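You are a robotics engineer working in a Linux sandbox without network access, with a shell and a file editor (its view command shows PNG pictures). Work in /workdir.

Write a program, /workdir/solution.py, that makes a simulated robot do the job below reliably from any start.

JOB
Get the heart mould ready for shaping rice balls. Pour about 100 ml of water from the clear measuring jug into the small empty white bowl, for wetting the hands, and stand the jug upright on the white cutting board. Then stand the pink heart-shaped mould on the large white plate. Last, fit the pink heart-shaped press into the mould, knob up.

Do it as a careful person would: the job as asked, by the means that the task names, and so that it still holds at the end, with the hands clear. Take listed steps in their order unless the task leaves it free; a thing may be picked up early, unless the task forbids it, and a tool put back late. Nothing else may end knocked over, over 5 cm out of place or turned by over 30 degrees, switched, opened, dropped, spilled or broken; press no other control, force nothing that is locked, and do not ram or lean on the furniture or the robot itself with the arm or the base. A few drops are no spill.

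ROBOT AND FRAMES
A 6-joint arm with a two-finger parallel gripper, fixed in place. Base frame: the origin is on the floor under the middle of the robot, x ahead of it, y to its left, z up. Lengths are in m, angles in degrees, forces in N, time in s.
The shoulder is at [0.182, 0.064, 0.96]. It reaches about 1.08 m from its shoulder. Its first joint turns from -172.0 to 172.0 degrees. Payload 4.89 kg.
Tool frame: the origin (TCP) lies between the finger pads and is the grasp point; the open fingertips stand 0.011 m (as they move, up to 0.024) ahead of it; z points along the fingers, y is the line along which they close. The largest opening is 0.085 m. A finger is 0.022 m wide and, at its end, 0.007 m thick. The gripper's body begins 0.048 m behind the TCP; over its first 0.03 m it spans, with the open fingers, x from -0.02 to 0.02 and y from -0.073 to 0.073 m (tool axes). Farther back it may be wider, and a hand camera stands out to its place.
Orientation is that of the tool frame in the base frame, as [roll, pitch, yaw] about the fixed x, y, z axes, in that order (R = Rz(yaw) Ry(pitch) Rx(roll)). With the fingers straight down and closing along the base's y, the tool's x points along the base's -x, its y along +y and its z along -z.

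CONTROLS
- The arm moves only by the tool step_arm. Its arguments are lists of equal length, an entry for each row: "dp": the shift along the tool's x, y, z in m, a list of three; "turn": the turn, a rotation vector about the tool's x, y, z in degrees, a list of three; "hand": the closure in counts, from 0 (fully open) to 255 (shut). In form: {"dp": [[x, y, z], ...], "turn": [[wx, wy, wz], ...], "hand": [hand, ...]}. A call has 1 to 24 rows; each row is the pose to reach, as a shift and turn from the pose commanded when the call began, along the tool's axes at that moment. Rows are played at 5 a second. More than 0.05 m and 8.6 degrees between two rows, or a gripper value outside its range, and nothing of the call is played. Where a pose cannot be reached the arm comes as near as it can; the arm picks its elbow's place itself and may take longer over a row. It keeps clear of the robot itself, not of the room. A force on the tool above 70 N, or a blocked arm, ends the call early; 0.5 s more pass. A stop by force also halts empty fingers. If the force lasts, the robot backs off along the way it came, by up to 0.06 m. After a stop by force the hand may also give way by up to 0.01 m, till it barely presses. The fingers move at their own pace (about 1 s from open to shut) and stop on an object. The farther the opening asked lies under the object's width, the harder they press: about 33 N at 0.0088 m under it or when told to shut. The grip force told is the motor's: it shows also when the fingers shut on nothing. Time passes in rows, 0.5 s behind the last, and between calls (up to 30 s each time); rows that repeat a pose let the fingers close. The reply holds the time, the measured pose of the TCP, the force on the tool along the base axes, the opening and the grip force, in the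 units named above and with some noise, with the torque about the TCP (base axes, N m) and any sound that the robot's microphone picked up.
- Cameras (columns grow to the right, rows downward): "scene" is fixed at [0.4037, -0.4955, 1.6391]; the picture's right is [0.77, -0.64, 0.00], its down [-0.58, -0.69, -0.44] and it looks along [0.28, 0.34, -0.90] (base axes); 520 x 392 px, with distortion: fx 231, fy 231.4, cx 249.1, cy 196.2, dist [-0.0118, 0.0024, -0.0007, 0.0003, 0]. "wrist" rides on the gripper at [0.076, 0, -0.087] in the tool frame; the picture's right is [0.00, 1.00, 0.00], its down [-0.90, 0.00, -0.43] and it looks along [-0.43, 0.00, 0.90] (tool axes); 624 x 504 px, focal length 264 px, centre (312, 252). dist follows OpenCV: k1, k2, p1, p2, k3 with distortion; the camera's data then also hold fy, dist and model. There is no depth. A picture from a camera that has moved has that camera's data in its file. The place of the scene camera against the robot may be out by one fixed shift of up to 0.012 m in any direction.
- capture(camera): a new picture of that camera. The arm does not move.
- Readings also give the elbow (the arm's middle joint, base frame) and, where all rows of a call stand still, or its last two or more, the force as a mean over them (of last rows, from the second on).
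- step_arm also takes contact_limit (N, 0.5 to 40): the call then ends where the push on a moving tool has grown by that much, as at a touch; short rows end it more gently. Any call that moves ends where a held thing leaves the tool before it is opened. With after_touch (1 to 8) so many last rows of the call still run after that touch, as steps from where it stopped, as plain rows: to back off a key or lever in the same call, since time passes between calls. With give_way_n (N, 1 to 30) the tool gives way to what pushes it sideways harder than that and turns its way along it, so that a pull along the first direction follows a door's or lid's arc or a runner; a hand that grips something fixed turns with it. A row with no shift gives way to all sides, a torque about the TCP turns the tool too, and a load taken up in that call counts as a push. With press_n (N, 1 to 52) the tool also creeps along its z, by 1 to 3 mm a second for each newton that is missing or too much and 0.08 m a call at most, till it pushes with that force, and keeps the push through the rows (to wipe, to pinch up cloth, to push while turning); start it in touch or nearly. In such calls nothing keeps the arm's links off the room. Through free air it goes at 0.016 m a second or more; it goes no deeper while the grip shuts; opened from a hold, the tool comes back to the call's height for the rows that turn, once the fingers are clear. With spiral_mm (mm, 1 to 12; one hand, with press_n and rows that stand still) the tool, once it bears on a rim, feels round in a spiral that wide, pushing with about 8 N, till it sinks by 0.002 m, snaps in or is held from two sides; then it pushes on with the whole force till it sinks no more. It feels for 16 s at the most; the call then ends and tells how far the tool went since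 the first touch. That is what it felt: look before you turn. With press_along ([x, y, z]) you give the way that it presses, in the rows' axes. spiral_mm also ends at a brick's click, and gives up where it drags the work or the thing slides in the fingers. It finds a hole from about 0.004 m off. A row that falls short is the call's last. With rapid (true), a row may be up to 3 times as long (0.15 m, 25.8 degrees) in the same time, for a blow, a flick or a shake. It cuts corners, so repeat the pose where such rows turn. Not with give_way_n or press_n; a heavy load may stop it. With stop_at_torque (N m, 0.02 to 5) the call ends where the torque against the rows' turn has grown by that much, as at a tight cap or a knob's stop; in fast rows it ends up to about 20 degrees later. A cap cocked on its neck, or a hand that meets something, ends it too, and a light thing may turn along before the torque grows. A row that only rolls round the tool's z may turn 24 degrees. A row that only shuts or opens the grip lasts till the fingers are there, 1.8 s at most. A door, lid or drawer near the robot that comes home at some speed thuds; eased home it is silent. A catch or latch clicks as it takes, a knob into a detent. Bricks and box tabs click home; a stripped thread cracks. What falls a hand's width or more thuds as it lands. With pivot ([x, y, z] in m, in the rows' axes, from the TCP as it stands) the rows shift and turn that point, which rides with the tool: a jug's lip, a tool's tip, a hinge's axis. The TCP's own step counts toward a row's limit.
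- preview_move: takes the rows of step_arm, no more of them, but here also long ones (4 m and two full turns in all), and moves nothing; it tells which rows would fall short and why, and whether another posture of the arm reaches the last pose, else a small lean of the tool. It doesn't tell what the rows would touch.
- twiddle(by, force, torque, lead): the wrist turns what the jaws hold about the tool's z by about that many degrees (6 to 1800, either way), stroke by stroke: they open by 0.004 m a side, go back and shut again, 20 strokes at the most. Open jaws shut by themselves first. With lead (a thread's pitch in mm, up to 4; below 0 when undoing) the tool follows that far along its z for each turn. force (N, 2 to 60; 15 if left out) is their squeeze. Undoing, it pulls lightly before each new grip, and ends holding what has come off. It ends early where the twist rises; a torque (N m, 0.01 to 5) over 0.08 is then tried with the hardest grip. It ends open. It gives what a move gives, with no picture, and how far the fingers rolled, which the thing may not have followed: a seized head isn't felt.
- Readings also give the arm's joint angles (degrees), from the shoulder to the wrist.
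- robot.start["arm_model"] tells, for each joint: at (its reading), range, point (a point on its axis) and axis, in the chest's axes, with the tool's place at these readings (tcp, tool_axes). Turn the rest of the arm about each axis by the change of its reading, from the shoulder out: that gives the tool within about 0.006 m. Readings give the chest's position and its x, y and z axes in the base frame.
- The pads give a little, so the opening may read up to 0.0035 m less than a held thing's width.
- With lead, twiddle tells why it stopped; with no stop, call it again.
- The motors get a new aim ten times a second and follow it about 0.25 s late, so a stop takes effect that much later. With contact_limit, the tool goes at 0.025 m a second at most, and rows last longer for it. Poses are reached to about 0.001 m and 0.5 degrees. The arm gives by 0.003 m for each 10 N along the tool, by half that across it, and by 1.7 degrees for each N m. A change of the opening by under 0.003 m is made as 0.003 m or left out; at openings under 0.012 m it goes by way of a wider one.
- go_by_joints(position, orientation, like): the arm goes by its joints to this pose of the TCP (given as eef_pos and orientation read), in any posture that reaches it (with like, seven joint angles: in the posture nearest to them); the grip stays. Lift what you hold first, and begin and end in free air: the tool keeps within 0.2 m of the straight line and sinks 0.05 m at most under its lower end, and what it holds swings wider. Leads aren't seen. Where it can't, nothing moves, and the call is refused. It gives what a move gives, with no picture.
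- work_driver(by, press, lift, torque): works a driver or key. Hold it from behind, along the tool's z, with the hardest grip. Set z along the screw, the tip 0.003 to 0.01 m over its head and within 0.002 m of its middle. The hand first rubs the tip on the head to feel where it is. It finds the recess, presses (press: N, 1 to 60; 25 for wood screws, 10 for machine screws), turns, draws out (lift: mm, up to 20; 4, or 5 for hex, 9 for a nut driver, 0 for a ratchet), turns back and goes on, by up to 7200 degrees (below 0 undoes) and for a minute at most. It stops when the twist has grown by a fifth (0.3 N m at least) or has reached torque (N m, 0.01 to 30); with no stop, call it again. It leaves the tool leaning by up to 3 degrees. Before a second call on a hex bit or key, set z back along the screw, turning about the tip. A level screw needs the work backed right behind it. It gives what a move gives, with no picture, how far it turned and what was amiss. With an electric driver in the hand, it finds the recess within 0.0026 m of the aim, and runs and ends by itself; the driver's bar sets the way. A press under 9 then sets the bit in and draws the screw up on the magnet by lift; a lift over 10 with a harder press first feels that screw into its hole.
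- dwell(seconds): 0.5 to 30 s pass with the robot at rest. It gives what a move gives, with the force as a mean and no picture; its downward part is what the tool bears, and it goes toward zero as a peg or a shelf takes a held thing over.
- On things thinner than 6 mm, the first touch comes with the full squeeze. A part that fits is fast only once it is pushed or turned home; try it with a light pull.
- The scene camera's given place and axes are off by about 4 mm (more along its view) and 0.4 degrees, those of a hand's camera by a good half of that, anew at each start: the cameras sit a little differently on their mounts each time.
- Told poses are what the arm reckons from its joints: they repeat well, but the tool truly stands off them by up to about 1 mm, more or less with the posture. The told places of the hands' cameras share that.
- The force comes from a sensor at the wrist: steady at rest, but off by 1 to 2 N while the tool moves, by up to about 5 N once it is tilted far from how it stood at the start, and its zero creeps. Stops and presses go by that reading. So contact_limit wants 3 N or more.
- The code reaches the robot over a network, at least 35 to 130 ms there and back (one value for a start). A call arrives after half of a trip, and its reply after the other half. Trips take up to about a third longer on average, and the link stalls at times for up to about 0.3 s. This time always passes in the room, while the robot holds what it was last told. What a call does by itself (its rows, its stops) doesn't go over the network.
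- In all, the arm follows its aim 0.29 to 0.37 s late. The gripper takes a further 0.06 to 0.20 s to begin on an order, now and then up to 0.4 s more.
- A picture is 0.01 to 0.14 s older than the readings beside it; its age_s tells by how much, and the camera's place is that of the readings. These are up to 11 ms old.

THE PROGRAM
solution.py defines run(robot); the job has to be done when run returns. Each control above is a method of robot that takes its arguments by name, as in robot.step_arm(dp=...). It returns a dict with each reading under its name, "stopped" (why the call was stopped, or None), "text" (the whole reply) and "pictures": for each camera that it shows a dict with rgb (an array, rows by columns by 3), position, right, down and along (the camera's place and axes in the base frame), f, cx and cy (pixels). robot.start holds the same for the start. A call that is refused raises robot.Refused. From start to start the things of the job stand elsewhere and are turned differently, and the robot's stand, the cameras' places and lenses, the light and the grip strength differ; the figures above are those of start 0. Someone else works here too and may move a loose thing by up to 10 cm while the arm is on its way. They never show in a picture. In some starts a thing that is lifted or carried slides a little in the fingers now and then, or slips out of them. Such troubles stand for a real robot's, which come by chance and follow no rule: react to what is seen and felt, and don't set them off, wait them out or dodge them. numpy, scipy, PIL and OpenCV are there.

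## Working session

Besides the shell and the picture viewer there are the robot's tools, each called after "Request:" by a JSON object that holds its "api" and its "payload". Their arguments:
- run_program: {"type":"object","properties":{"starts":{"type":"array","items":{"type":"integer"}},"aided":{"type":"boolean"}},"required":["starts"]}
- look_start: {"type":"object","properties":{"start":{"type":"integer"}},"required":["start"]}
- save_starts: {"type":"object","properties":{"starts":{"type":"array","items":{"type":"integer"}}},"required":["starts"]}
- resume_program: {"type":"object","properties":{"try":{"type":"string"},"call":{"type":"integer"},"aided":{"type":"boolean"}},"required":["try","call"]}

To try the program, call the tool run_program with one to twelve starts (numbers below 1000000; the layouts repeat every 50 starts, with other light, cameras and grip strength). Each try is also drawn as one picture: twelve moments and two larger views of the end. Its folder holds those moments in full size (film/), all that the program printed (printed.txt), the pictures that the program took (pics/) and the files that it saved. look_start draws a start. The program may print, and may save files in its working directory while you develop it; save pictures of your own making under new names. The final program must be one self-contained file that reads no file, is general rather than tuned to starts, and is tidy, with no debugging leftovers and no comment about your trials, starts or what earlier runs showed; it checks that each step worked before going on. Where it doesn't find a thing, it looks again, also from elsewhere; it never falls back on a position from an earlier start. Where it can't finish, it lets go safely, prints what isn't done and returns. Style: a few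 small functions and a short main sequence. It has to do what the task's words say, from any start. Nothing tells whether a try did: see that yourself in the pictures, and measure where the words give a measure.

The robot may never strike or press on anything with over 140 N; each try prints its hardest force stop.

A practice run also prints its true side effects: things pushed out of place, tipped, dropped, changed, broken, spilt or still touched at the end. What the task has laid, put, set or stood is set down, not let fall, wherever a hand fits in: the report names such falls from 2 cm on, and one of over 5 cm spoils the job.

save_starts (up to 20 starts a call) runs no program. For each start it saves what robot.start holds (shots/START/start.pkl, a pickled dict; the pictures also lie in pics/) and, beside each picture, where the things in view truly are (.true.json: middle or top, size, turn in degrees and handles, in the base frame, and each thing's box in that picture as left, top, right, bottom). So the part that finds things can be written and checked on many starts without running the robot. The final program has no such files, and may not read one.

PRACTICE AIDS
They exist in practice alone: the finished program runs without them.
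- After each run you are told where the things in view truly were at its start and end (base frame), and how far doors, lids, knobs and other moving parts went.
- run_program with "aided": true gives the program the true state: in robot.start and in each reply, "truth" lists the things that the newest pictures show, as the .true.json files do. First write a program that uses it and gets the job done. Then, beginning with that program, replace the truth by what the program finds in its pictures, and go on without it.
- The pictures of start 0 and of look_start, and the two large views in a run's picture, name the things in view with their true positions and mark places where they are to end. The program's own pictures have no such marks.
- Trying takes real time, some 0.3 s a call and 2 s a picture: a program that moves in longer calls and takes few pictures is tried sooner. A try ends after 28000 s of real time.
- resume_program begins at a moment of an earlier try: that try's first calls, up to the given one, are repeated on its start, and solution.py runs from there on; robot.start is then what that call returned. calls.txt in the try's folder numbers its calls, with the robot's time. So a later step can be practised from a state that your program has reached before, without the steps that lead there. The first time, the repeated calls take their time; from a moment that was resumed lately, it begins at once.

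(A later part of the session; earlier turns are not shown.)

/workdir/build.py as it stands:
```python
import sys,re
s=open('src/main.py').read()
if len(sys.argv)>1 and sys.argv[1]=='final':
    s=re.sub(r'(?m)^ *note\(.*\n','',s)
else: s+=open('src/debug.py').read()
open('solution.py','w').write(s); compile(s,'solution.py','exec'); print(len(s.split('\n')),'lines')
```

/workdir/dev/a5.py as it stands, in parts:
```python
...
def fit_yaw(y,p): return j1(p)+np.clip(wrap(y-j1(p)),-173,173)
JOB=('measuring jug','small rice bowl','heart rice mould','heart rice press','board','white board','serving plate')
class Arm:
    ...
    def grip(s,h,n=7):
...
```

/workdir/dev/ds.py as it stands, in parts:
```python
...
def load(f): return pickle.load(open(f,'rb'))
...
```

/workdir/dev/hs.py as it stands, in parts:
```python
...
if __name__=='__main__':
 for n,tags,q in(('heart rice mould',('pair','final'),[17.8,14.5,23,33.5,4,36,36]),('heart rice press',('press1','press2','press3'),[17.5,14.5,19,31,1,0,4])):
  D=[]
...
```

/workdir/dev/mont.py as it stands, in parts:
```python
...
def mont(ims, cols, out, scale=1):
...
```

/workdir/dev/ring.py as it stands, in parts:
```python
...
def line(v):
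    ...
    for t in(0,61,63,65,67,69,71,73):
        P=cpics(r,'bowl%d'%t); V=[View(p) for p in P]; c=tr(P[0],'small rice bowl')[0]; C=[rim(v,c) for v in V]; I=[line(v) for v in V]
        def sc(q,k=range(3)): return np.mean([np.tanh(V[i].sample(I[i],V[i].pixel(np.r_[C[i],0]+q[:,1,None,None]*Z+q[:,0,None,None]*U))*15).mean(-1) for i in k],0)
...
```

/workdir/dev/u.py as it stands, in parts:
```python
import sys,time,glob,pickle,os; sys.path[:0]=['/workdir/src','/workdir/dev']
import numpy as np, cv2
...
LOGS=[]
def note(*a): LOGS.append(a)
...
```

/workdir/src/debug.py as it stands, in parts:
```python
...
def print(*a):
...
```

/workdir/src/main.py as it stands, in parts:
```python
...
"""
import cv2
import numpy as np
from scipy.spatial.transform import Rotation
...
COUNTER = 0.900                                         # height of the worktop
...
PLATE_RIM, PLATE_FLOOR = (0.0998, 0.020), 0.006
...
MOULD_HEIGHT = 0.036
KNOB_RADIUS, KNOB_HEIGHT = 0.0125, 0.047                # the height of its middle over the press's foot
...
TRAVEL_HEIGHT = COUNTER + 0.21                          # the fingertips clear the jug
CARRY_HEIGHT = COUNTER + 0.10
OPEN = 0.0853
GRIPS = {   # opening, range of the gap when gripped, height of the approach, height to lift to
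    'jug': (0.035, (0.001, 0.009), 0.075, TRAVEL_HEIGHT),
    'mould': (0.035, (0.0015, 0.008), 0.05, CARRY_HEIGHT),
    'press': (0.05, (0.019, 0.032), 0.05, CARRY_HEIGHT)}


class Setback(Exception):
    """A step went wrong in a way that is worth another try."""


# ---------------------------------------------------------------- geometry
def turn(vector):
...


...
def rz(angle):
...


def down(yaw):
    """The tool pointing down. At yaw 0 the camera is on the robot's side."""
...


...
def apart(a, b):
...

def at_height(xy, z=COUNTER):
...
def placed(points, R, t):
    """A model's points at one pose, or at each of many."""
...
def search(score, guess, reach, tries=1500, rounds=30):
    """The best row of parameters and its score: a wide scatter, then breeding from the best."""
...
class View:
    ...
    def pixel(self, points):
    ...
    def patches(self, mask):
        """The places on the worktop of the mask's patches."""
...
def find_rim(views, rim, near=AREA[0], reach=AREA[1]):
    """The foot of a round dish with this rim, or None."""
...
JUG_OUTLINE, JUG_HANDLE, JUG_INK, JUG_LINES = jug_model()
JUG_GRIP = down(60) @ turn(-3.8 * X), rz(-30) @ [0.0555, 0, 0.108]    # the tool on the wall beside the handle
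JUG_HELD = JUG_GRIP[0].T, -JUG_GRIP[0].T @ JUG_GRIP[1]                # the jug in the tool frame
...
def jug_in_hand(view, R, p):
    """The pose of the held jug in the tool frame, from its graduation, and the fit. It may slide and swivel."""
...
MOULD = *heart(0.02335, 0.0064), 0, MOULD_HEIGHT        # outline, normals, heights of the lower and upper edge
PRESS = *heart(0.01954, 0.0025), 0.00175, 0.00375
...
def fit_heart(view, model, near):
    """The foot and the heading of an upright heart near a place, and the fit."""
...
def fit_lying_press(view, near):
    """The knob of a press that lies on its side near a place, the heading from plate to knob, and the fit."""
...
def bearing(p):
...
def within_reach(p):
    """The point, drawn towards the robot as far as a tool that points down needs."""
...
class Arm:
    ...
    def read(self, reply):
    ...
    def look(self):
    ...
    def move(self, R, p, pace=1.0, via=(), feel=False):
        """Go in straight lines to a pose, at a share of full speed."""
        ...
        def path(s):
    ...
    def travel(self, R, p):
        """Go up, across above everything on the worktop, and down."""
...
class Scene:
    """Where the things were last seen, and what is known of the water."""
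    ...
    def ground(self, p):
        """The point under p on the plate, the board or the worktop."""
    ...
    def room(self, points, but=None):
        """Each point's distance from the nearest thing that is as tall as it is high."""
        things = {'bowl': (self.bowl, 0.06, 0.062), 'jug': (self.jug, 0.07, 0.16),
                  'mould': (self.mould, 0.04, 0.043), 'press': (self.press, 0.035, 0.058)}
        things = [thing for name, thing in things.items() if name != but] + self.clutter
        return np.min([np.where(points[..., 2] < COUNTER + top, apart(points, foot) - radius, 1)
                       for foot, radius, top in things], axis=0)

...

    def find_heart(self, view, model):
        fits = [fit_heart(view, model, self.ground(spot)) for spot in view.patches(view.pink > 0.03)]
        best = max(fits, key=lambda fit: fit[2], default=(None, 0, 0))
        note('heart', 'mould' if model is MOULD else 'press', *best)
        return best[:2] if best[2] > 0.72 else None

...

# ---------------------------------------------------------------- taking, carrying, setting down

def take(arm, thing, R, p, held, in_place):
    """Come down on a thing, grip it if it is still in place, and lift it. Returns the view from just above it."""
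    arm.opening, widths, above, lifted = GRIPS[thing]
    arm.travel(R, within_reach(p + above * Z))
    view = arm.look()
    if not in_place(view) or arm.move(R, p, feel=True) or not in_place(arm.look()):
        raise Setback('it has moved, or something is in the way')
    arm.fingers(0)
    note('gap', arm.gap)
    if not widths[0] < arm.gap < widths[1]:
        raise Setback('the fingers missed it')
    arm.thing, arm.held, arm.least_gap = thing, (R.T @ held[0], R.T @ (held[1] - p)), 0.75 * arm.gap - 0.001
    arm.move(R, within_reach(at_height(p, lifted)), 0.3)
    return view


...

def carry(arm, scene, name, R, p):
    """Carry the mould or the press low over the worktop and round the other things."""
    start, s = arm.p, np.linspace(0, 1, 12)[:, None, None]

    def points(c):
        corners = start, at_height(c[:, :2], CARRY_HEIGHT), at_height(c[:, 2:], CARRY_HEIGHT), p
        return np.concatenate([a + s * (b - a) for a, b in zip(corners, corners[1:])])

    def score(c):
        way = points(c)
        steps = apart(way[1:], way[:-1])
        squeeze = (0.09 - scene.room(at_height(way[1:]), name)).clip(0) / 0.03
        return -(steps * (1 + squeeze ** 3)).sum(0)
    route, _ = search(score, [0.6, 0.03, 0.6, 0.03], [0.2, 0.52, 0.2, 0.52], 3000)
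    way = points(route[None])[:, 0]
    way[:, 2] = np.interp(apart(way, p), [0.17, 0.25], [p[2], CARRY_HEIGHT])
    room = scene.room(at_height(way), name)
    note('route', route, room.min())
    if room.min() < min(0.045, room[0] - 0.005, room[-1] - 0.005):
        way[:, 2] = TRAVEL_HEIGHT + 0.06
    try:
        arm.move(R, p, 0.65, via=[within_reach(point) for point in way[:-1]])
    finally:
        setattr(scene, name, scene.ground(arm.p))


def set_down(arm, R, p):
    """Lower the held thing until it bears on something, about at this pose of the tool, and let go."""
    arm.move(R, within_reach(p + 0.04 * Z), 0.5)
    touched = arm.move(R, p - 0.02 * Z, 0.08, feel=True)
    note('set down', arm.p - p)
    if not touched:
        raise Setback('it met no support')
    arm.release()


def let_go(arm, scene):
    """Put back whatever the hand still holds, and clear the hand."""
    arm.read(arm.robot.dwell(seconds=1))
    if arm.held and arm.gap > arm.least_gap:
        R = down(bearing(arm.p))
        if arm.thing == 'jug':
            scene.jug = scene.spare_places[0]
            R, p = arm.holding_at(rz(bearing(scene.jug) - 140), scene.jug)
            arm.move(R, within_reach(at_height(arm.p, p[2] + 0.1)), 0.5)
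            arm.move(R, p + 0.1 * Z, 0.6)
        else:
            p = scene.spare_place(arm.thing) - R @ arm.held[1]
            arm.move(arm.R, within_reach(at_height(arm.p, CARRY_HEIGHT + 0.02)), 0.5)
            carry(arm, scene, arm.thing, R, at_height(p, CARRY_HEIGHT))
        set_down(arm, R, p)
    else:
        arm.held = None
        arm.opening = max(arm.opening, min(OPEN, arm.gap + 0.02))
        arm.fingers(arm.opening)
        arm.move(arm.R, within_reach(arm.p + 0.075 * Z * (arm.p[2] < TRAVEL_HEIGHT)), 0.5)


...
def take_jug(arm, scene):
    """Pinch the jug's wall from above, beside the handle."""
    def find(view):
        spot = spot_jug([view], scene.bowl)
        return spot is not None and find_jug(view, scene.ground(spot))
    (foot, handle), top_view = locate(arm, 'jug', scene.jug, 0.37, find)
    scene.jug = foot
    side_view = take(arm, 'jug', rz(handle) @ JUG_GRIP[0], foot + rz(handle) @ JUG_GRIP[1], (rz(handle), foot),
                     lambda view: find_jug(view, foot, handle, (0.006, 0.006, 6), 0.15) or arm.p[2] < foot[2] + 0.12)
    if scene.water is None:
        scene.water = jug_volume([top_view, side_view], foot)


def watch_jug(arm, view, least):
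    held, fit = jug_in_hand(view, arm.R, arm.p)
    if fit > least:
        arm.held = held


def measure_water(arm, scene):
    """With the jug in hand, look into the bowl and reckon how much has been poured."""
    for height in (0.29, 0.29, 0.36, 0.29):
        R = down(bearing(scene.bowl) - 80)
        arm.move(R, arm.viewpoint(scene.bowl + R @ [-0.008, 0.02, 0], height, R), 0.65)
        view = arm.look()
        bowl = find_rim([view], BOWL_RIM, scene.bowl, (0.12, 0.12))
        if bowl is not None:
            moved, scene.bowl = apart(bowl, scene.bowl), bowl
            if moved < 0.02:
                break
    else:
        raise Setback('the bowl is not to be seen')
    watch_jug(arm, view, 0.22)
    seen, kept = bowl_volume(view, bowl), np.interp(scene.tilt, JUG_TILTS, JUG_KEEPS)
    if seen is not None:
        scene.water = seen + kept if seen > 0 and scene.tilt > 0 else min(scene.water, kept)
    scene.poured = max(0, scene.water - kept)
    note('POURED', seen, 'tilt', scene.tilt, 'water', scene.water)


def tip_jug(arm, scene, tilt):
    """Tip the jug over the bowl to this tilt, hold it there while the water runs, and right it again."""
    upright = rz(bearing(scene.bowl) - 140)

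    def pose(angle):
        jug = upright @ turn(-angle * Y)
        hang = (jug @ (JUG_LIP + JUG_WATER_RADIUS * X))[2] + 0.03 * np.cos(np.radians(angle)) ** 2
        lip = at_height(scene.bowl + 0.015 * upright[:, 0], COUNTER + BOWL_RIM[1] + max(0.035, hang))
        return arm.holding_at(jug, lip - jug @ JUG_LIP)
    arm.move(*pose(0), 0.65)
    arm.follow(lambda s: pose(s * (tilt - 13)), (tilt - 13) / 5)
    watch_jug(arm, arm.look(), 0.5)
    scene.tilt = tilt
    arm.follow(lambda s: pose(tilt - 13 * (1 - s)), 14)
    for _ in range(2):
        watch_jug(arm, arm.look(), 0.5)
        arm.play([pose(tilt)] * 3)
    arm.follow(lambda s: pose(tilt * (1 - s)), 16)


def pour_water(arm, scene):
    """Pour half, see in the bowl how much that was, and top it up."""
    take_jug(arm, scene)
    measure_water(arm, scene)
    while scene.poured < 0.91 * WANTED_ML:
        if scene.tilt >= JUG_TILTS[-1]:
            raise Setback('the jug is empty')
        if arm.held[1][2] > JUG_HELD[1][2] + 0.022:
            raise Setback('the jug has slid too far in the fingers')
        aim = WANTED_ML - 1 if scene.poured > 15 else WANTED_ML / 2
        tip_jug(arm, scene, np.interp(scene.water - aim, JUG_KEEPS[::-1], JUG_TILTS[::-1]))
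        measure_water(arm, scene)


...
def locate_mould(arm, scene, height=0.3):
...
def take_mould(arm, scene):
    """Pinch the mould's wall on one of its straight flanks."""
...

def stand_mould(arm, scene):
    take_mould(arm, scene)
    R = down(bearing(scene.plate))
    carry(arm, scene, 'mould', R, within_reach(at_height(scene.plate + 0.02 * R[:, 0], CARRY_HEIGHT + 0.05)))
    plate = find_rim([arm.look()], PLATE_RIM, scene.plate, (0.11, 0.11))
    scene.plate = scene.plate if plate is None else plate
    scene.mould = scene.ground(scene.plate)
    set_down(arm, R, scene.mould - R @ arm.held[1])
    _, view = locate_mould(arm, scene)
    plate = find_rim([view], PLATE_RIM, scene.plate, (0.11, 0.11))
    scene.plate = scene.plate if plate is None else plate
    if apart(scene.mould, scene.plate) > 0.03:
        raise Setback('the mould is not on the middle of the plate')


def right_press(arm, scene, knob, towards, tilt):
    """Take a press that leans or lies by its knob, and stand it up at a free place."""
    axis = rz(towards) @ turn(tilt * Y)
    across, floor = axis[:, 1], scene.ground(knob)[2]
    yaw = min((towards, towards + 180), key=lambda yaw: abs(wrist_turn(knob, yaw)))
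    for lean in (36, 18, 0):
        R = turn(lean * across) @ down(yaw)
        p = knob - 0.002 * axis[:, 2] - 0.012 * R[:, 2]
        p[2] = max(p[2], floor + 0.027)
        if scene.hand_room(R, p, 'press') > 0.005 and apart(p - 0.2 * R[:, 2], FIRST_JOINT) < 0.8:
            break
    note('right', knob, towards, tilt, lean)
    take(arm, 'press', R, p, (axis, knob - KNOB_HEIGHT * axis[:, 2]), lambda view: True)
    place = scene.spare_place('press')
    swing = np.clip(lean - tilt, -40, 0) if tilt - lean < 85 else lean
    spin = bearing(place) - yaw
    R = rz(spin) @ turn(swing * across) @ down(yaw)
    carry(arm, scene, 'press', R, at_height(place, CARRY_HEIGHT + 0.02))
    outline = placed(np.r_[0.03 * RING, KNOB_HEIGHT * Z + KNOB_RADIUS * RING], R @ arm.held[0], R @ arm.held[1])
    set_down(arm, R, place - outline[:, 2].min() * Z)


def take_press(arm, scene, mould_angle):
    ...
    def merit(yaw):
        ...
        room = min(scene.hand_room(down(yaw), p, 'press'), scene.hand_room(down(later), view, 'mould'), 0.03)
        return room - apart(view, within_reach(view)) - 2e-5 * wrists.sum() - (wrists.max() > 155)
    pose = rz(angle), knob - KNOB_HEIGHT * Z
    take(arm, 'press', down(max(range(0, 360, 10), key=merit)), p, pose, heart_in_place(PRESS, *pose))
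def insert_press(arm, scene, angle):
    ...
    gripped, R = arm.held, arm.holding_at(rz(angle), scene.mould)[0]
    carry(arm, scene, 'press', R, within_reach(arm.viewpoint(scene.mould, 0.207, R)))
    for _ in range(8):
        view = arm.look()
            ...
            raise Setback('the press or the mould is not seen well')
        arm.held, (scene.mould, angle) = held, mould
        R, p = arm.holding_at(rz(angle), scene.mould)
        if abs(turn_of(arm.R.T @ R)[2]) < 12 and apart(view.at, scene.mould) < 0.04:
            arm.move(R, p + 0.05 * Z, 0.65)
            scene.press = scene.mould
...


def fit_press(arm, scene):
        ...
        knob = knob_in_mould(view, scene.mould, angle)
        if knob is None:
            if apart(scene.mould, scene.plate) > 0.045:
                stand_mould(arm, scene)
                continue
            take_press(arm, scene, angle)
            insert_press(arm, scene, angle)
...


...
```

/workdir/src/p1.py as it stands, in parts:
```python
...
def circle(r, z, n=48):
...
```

View /tmp/o.png

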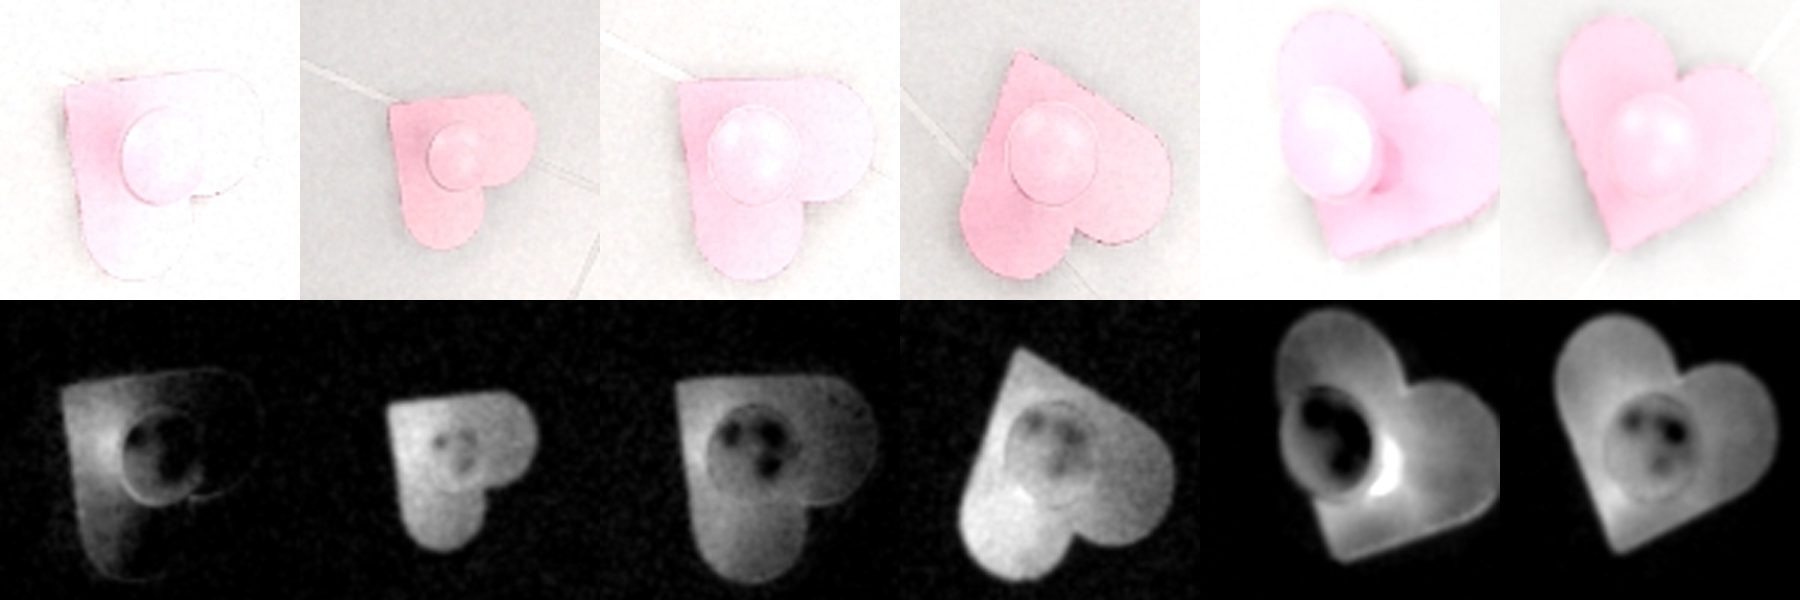

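```bash
cd /workdir && python - <<'E'
s=open('src/main.py').read()
def rep(a,b):
    global s
    assert s.count(a)==1,(s.count(a),a); s=s.replace(a,b)
def between(a,b,new):
    global s
    i=s.index(a); j=s.index(b,i); s=s[:i]+new+s[j:]
rep("JUG_GRIP = down(60) @ turn(-3.8 * X), rz(-30) @ [0.0555, 0, 0.108]","JUG_GRIP = down(56.3) @ turn(-3.8 * X), rz(-33.7) @ [0.055, 0, 0.104]")
rep("""CARRY_HEIGHT = COUNTER + 0.10
""","")
between("GRIPS = {","\n\n\nclass Setback","""GRIPS = {   # opening, range of the gap when gripped, height of the approach
    'jug': (0.035, (0.001, 0.009), 0.075),
    'mould': (0.035, (0.0015, 0.008), 0.05),
    'press': (0.05, (0.019, 0.032), 0.05)}
CARRY_HEIGHT = {'jug': TRAVEL_HEIGHT, 'mould': COUNTER + 0.075, 'press': COUNTER + 0.10}""")
between("    def find_heart(self","# ---------------------------------------------------------------- taking",'''    def best_fit(self, view, fit):
        """The best result of a fit at the pink patches in the view."""
        fits = [fit(self.ground(spot)) for spot in view.patches(view.pink > 0.03)]
        best = max(fits, key=lambda result: result[2], default=(None, 0, 0))
        note('best', *best)
        return best

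    def find_heart(self, view, model):
        """The foot and the heading of the upright mould or press, or None."""
        foot, angle, fit = self.best_fit(view, lambda spot: fit_heart(view, model, spot))
        return (foot, angle) if fit > 0.72 else None

    def find_press(self, view):
        """The press's knob, its heading, and whether it stands upright; or None."""
        foot, angle, upright_fit = self.best_fit(view, lambda spot: fit_heart(view, PRESS, spot))
        if upright_fit > 0.72:
            return foot + KNOB_HEIGHT * Z, angle, True
        mould = self.find_heart(view, MOULD)
        if mould:
            outline = placed(1.04 * MOULD[0], rz(mould[1]), mould[0])
            hull = cv2.convexHull(view.pixel(np.r_[outline, outline + MOULD_HEIGHT * Z]).round().astype(np.int32))
            cv2.fillConvexPoly(view.pink, hull, 0)
        knob, towards, fit = self.best_fit(view, lambda spot: fit_lying_press(view, spot))
        return (knob, towards, False) if fit > max(0.6, upright_fit + 0.2) else None

    def update_plate(self, view):
        plate = find_rim([view], PLATE_RIM, self.plate, (0.11, 0.11))
        self.plate = self.plate if plate is None else plate

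    def mould_on_plate(self, view):
        self.update_plate(view)
        return apart(self.mould, self.plate) < 0.04


''')
rep("arm.opening, widths, above, lifted = GRIPS[thing]","arm.opening, widths, above = GRIPS[thing]")
rep("within_reach(at_height(p, lifted))","within_reach(at_height(p, CARRY_HEIGHT[thing]))")
between("def carry(","def set_down",'''def carry(arm, scene, R, p):
    """Carry the mould or the press low over the worktop and round the other things."""
    start, low, s = arm.p, CARRY_HEIGHT[arm.thing], np.linspace(0, 1, 12)[:, None, None]

    def points(c):
        corners = at_height(start), at_height(c[:, :2]), at_height(c[:, 2:]), at_height(p)
        return np.concatenate([a + s * (b - a) for a, b in zip(corners, corners[1:])])

    def score(c):
        way = points(c)
        between = np.minimum(apart(way[1:], start), apart(way[1:], p)) / 0.1
        squeeze = (0.09 - scene.room(way[1:], arm.thing)).clip(0) / 0.03 * between.clip(0, 1)
        return -(apart(way[1:], way[:-1]) * (1 + squeeze ** 3)).sum(0)
    route, _ = search(score, [0.6, 0.03, 0.6, 0.03], [0.2, 0.52, 0.2, 0.52], 3000)
    way = points(route[None])[:, 0]
    room = scene.room(way, arm.thing)
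    note('route', route, room.min(), room[0], room[-1])
    way[:, 2] = np.max([np.interp(apart(way, end), [0.16, 0.24], [end[2], low]) for end in (start, p)], axis=0)
    if room.min() < min(0.045, room[0] - 0.01, room[-1] - 0.01):
        way[:, 2] = TRAVEL_HEIGHT + 0.06
        note('HIGH ROUTE')
    try:
        arm.move(R, p, 0.65, via=[within_reach(point) for point in way[:-1]])
    finally:
        setattr(scene, arm.thing, scene.ground(arm.p))


''')
rep("""            arm.move(arm.R, within_reach(at_height(arm.p, CARRY_HEIGHT + 0.02)), 0.5)
            carry(arm, scene, arm.thing, R, at_height(p, CARRY_HEIGHT))
""","""            arm.move(arm.R, within_reach(at_height(arm.p, CARRY_HEIGHT[arm.thing] + 0.025)), 0.5)
            carry(arm, scene, R, p + 0.04 * Z)
""")
rep("""(0.006, 0.006, 6), 0.15) or arm.p[2] < foot[2] + 0.12)""","""(0.005, 0.005, 5), 0.15))""")
between("def watch_jug","def measure_water",'''def watch_jug(arm, view):
    held, fit = jug_in_hand(view, arm.R, arm.p)
    if fit < 0.13:
        raise Setback('the jug is not seen well in the hand')
    arm.held = held


''')
rep("watch_jug(arm, view, 0.22)","watch_jug(arm, view)")
s=s.replace("watch_jug(arm, arm.look(), 0.5)","watch_jug(arm, arm.look())")
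rep("JUG_HELD[1][2] + 0.022","JUG_HELD[1][2] + 0.025")
between("def stand_mould","def right_press",'''def stand_mould(arm, scene):
    take_mould(arm, scene)
    R = down(bearing(scene.plate))
    carry(arm, scene, R, within_reach(at_height(scene.plate + 0.02 * R[:, 0], COUNTER + 0.085)))
    scene.update_plate(arm.look())
    scene.mould = scene.ground(within_reach(scene.plate + 0.15 * Z))
    set_down(arm, R, scene.mould - R @ arm.held[1])
    if not scene.mould_on_plate(locate_mould(arm, scene)[1]):
        raise Setback('the mould is not on the middle of the plate')


''')
rep("carry(arm, scene, 'press', R, at_height(place, CARRY_HEIGHT + 0.02))","carry(arm, scene, R, at_height(place, CARRY_HEIGHT['press']))")
rep("carry(arm, scene, 'press', R, within_reach(arm.viewpoint","carry(arm, scene, R, within_reach(arm.viewpoint")
rep("""        return room - apart(view, within_reach(view)) - 2e-5 * wrists.sum() - (wrists.max() > 155)
""","""        leaning = [scene.mould + 0.11 * Z + side * down(later)[:, 1] for side in (0.05, -0.05)]
        short = 2 * apart(view, within_reach(view)) + sum(apart(q, within_reach(q)) for q in leaning) / 2
        return room - short - 2e-5 * wrists.sum() - (wrists.max() > 155)
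""")
rep("""        arm.held, (scene.mould, angle) = held, mould
""","""        arm.held, (scene.mould, angle) = held, mould
        if not scene.mould_on_plate(view):
            raise Setback('the mould has left the plate')
""")
rep("""        if knob is None:
            if apart(scene.mould, scene.plate) > 0.045:
                stand_mould(arm, scene)
                continue
            take_press""","""        if knob is None and not scene.mould_on_plate(view):
            stand_mould(arm, scene)
        elif knob is None:
            take_press""")
open('src/main.py','w').write(s)
E
grep -n "CARRY_HEIGHT" src/main.py; cat > dev/routes.py <<'E'
import sys; sys.path.insert(0,'/workdir/dev')
from u import *
import json
class A: pass
def layout(k):
    T={}
    for f in glob.glob('/workdir/shots/%d/pics/*.true.json'%k):
        j=json.load(open(f)); j=j if isinstance(j,list) else j.get('things',j)
        for t in j: T[t['name']]=np.array(t.get('centre',t.get('top')))
    return T
ims=[]
for k in range(30):
    T=layout(k)
    try:
        sc=Scene(); sc.bowl=at_height(T['small rice bowl']); sc.plate=at_height(T['serving plate']); b=T.get('board',T.get('white board')); sc.board=(at_height(b,0.911),90); sc.jug=sc.board[0]
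        sc.mould=at_height(T['heart rice mould']); sc.press=at_height(T['heart rice press'])
    except KeyError as e: print(k,'missing',e); continue
    sc.clutter=[(at_height(b+[-0.078,0.28,0]),0.04,0.058),(at_height(b+[0,0.47,0]),0.11,0.125)]
    im=np.full((330,220,3),255,np.uint8); px=lambda p:(int((p[0]-0.25)*300),int((0.6-p[1])*300))
    for c,r in ((sc.bowl,.06),(sc.jug,.07),(sc.mould,.04),(sc.press,.035),(sc.plate,.1),(sc.clutter[0][0],.04)): cv2.circle(im,px(c),int(r*300),(0,0,0),1)
    out=[]
    for thing,col in (('mould',(0,0,255)),('press',(255,0,0))):
        a=A(); a.thing=thing; a.p=at_height(getattr(sc,thing),CARRY_HEIGHT[thing]); W=[]
        a.move=lambda R,p,pace,via: W.extend(via+[p])
        p=at_height(sc.plate,0.985) if thing=='mould' else at_height(sc.plate+[0.03,0.07,0],1.02)
        LOGS.clear(); carry(a,sc,None,p); sc.mould=sc.plate
        cv2.polylines(im,[np.array([px(q) for q in W])],False,col,3 if len(LOGS)>1 else 1); out.append('%.3f%s'%(LOGS[0][2],' HIGH' if len(LOGS)>1 else ''))
    cv2.putText(im,'%d %s'%(k,' '.join(out)),(2,12),0,0.4,(0,0,0)); cv2.line(im,px([.33,1]),px([.33,-1]),(128,128,128)); ims.append(im)
mont(ims,10,'/tmp/o.png',0.85)
E
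python dev/routes.py
```

```text
34:CARRY_HEIGHT = {'jug': TRAVEL_HEIGHT, 'mould': COUNTER + 0.075, 'press': COUNTER + 0.10}
617:    arm.move(R, within_reach(at_height(p, CARRY_HEIGHT[thing])), 0.3)
631:    start, low, s = arm.p, CARRY_HEIGHT[arm.thing], np.linspace(0, 1, 12)[:, None, None]
678:            arm.move(arm.R, within_reach(at_height(arm.p, CARRY_HEIGHT[arm.thing] + 0.025)), 0.5)
854:    carry(arm, scene, R, at_height(place, CARRY_HEIGHT['press']))
```

View /tmp/o.png

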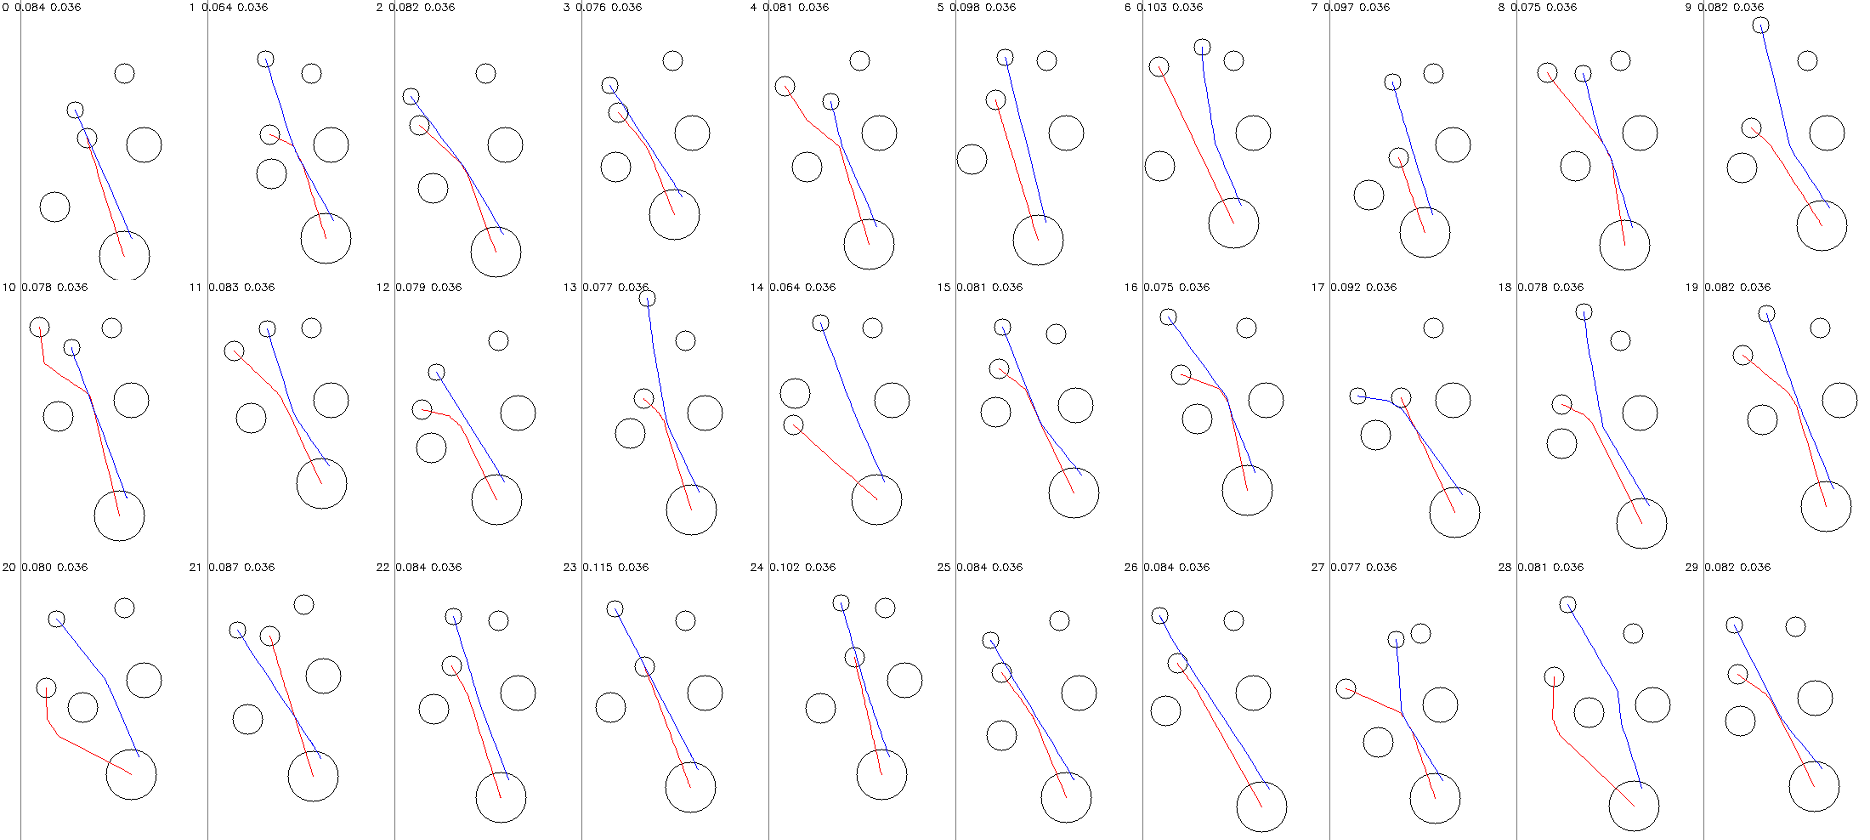

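```bash
cd /workdir && cat > dev/ed.py <<'E'
s=open('/workdir/src/main.py').read()
def rep(a,b):
    global s
    assert s.count(a)==1,(s.count(a),a); s=s.replace(a,b)
def between(a,b,new):
    global s
    i=s.index(a); j=s.index(b,i); s=s[:i]+new+s[j:]
def save(): open('/workdir/src/main.py','w').write(s)
E
python - <<'E'
import sys; sys.path.insert(0,'dev')
from ed import *
rep("import cv2\n","from collections import namedtuple\n\nimport cv2\n")
between("GRIPS = {","\n\n\nclass Setback","""
Grip = namedtuple('Grip', 'opening gaps approach carry_height extent')
GRIPS = {'jug': Grip(0.035, (0.001, 0.009), 0.075, TRAVEL_HEIGHT, 0.13),
         'mould': Grip(0.035, (0.0015, 0.008), 0.05, COUNTER + 0.075, 0.07),
         'press': Grip(0.05, (0.019, 0.032), 0.05, COUNTER + 0.10, 0.045)}""")
rep("""    arm.opening, widths, above = GRIPS[thing]
    arm.travel(R, within_reach(p + above * Z))""","""    grip = GRIPS[thing]
    arm.opening = grip.opening
    arm.travel(R, within_reach(p + grip.approach * Z))""")
rep("widths[0] < arm.gap < widths[1]","grip.gaps[0] < arm.gap < grip.gaps[1]")
rep("at_height(p, CARRY_HEIGHT[thing])","at_height(p, grip.carry_height)")
rep("start, low, s = arm.p, CARRY_HEIGHT[arm.thing], np","start, grip, s = arm.p, GRIPS[arm.thing], np")
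between("    room = scene.room(way, arm.thing)\n","    try:\n        arm.move(R, p, 0.65, via","""    tight = way[(scene.room(way, arm.thing) < grip.extent) & (apart(way, p) > 0.08)]
    note('route', route, scene.room(way, arm.thing).min(), len(tight))
    heights = [np.interp(apart(way, end), [0.16, 0.24], [end[2], grip.carry_height]) for end in (start, p)]
    heights.append(grip.carry_height + 0.05 * (apart(way[:, None], tight) < 0.05).any(1))
    way[:, 2] = np.max(heights, axis=0)
""")
rep("CARRY_HEIGHT[arm.thing] + 0.025","GRIPS[arm.thing].carry_height + 0.025")
rep("CARRY_HEIGHT['press']","GRIPS['press'].carry_height")
rep("'jug': (self.jug, 0.07, 0.16)","'jug': (self.jug, 0.105, 0.16)")
save()
s=open('dev/routes.py').read()
s=s.replace("CARRY_HEIGHT[thing]","GRIPS[thing].carry_height").replace("3 if len(LOGS)>1 else 1","3 if LOGS[0][3] else 1").replace("' HIGH' if len(LOGS)>1 else ''","' j%.2f'%min(apart(np.array(W),sc.jug))")
open('dev/routes.py','w').write(s)
E
python dev/routes.py
```

```text
(no output)
```

View /tmp/o.png

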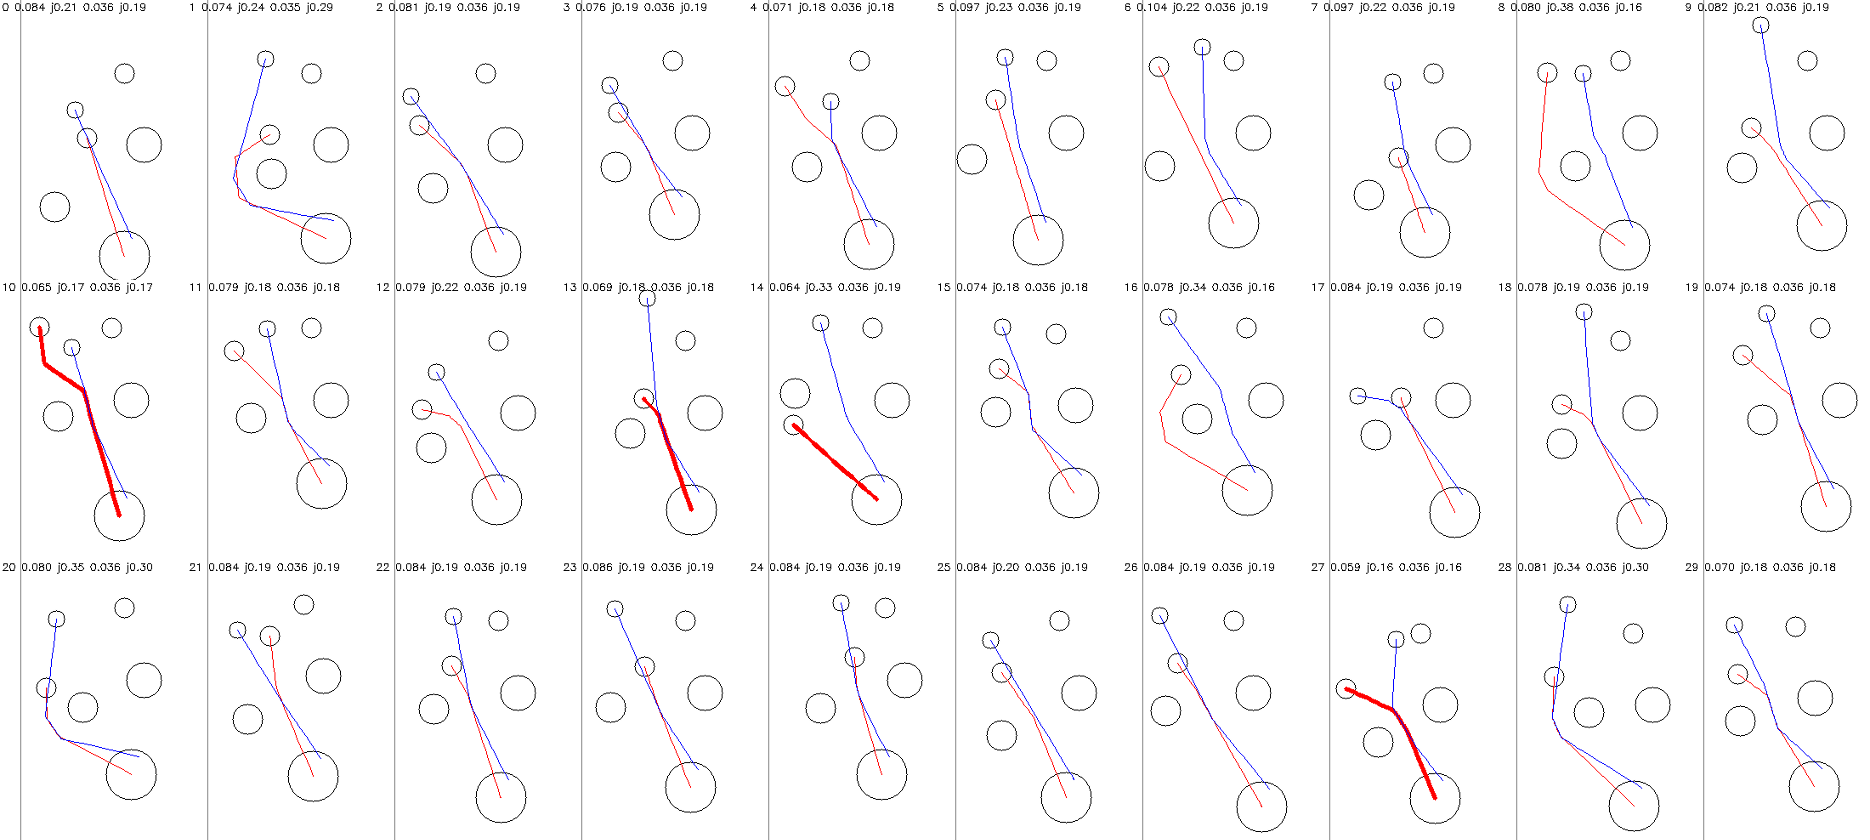

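```bash
cd /workdir && python build.py && cat > dev/sum.py <<'E'
import sys,glob,re
for r in sorted(sum((glob.glob('runs/%s_*'%a) for a in sys.argv[1:]),[]),key=lambda r:(r[:8],int(r.split('start')[1]))):
    L=open(r+'/log.txt').read().split('\n'); f=lambda key:[l for l in L if key in l]
    out=r[5:]+' '
    out+='lvl %s '%[round(float(l.split()[-1])) for l in f('POURED')[:1]]
    out+=' '.join('%s@%.1f(%.0f)'%(l.split()[4][:5],float(l.split()[6]),float(l.split()[8])) for l in f('POURED')[1:])
    last=lambda key:min([float(l.split()[-1]) for l in f(key)] or [9])
    out+=' | held>=%.2f jug %s inplace>=%.2f pheld>=%.2f'%(last('jug held'),' '.join(l.split()[-1][1:4] for l in f(' jug [')),last('in place'),last('press held'))
    out+=' plate '+' '.join(l.split()[-1][1:4] for l in f('rim 0.100'))+' ins '+' '.join('%.0f'%(1000*float(l.strip(']').split()[-1])) for l in f('inserted'))
    if f('  !'): out+=' !!'+f('  !')[0][-70:]
    print(out)
E
```

```text
991 lines
```

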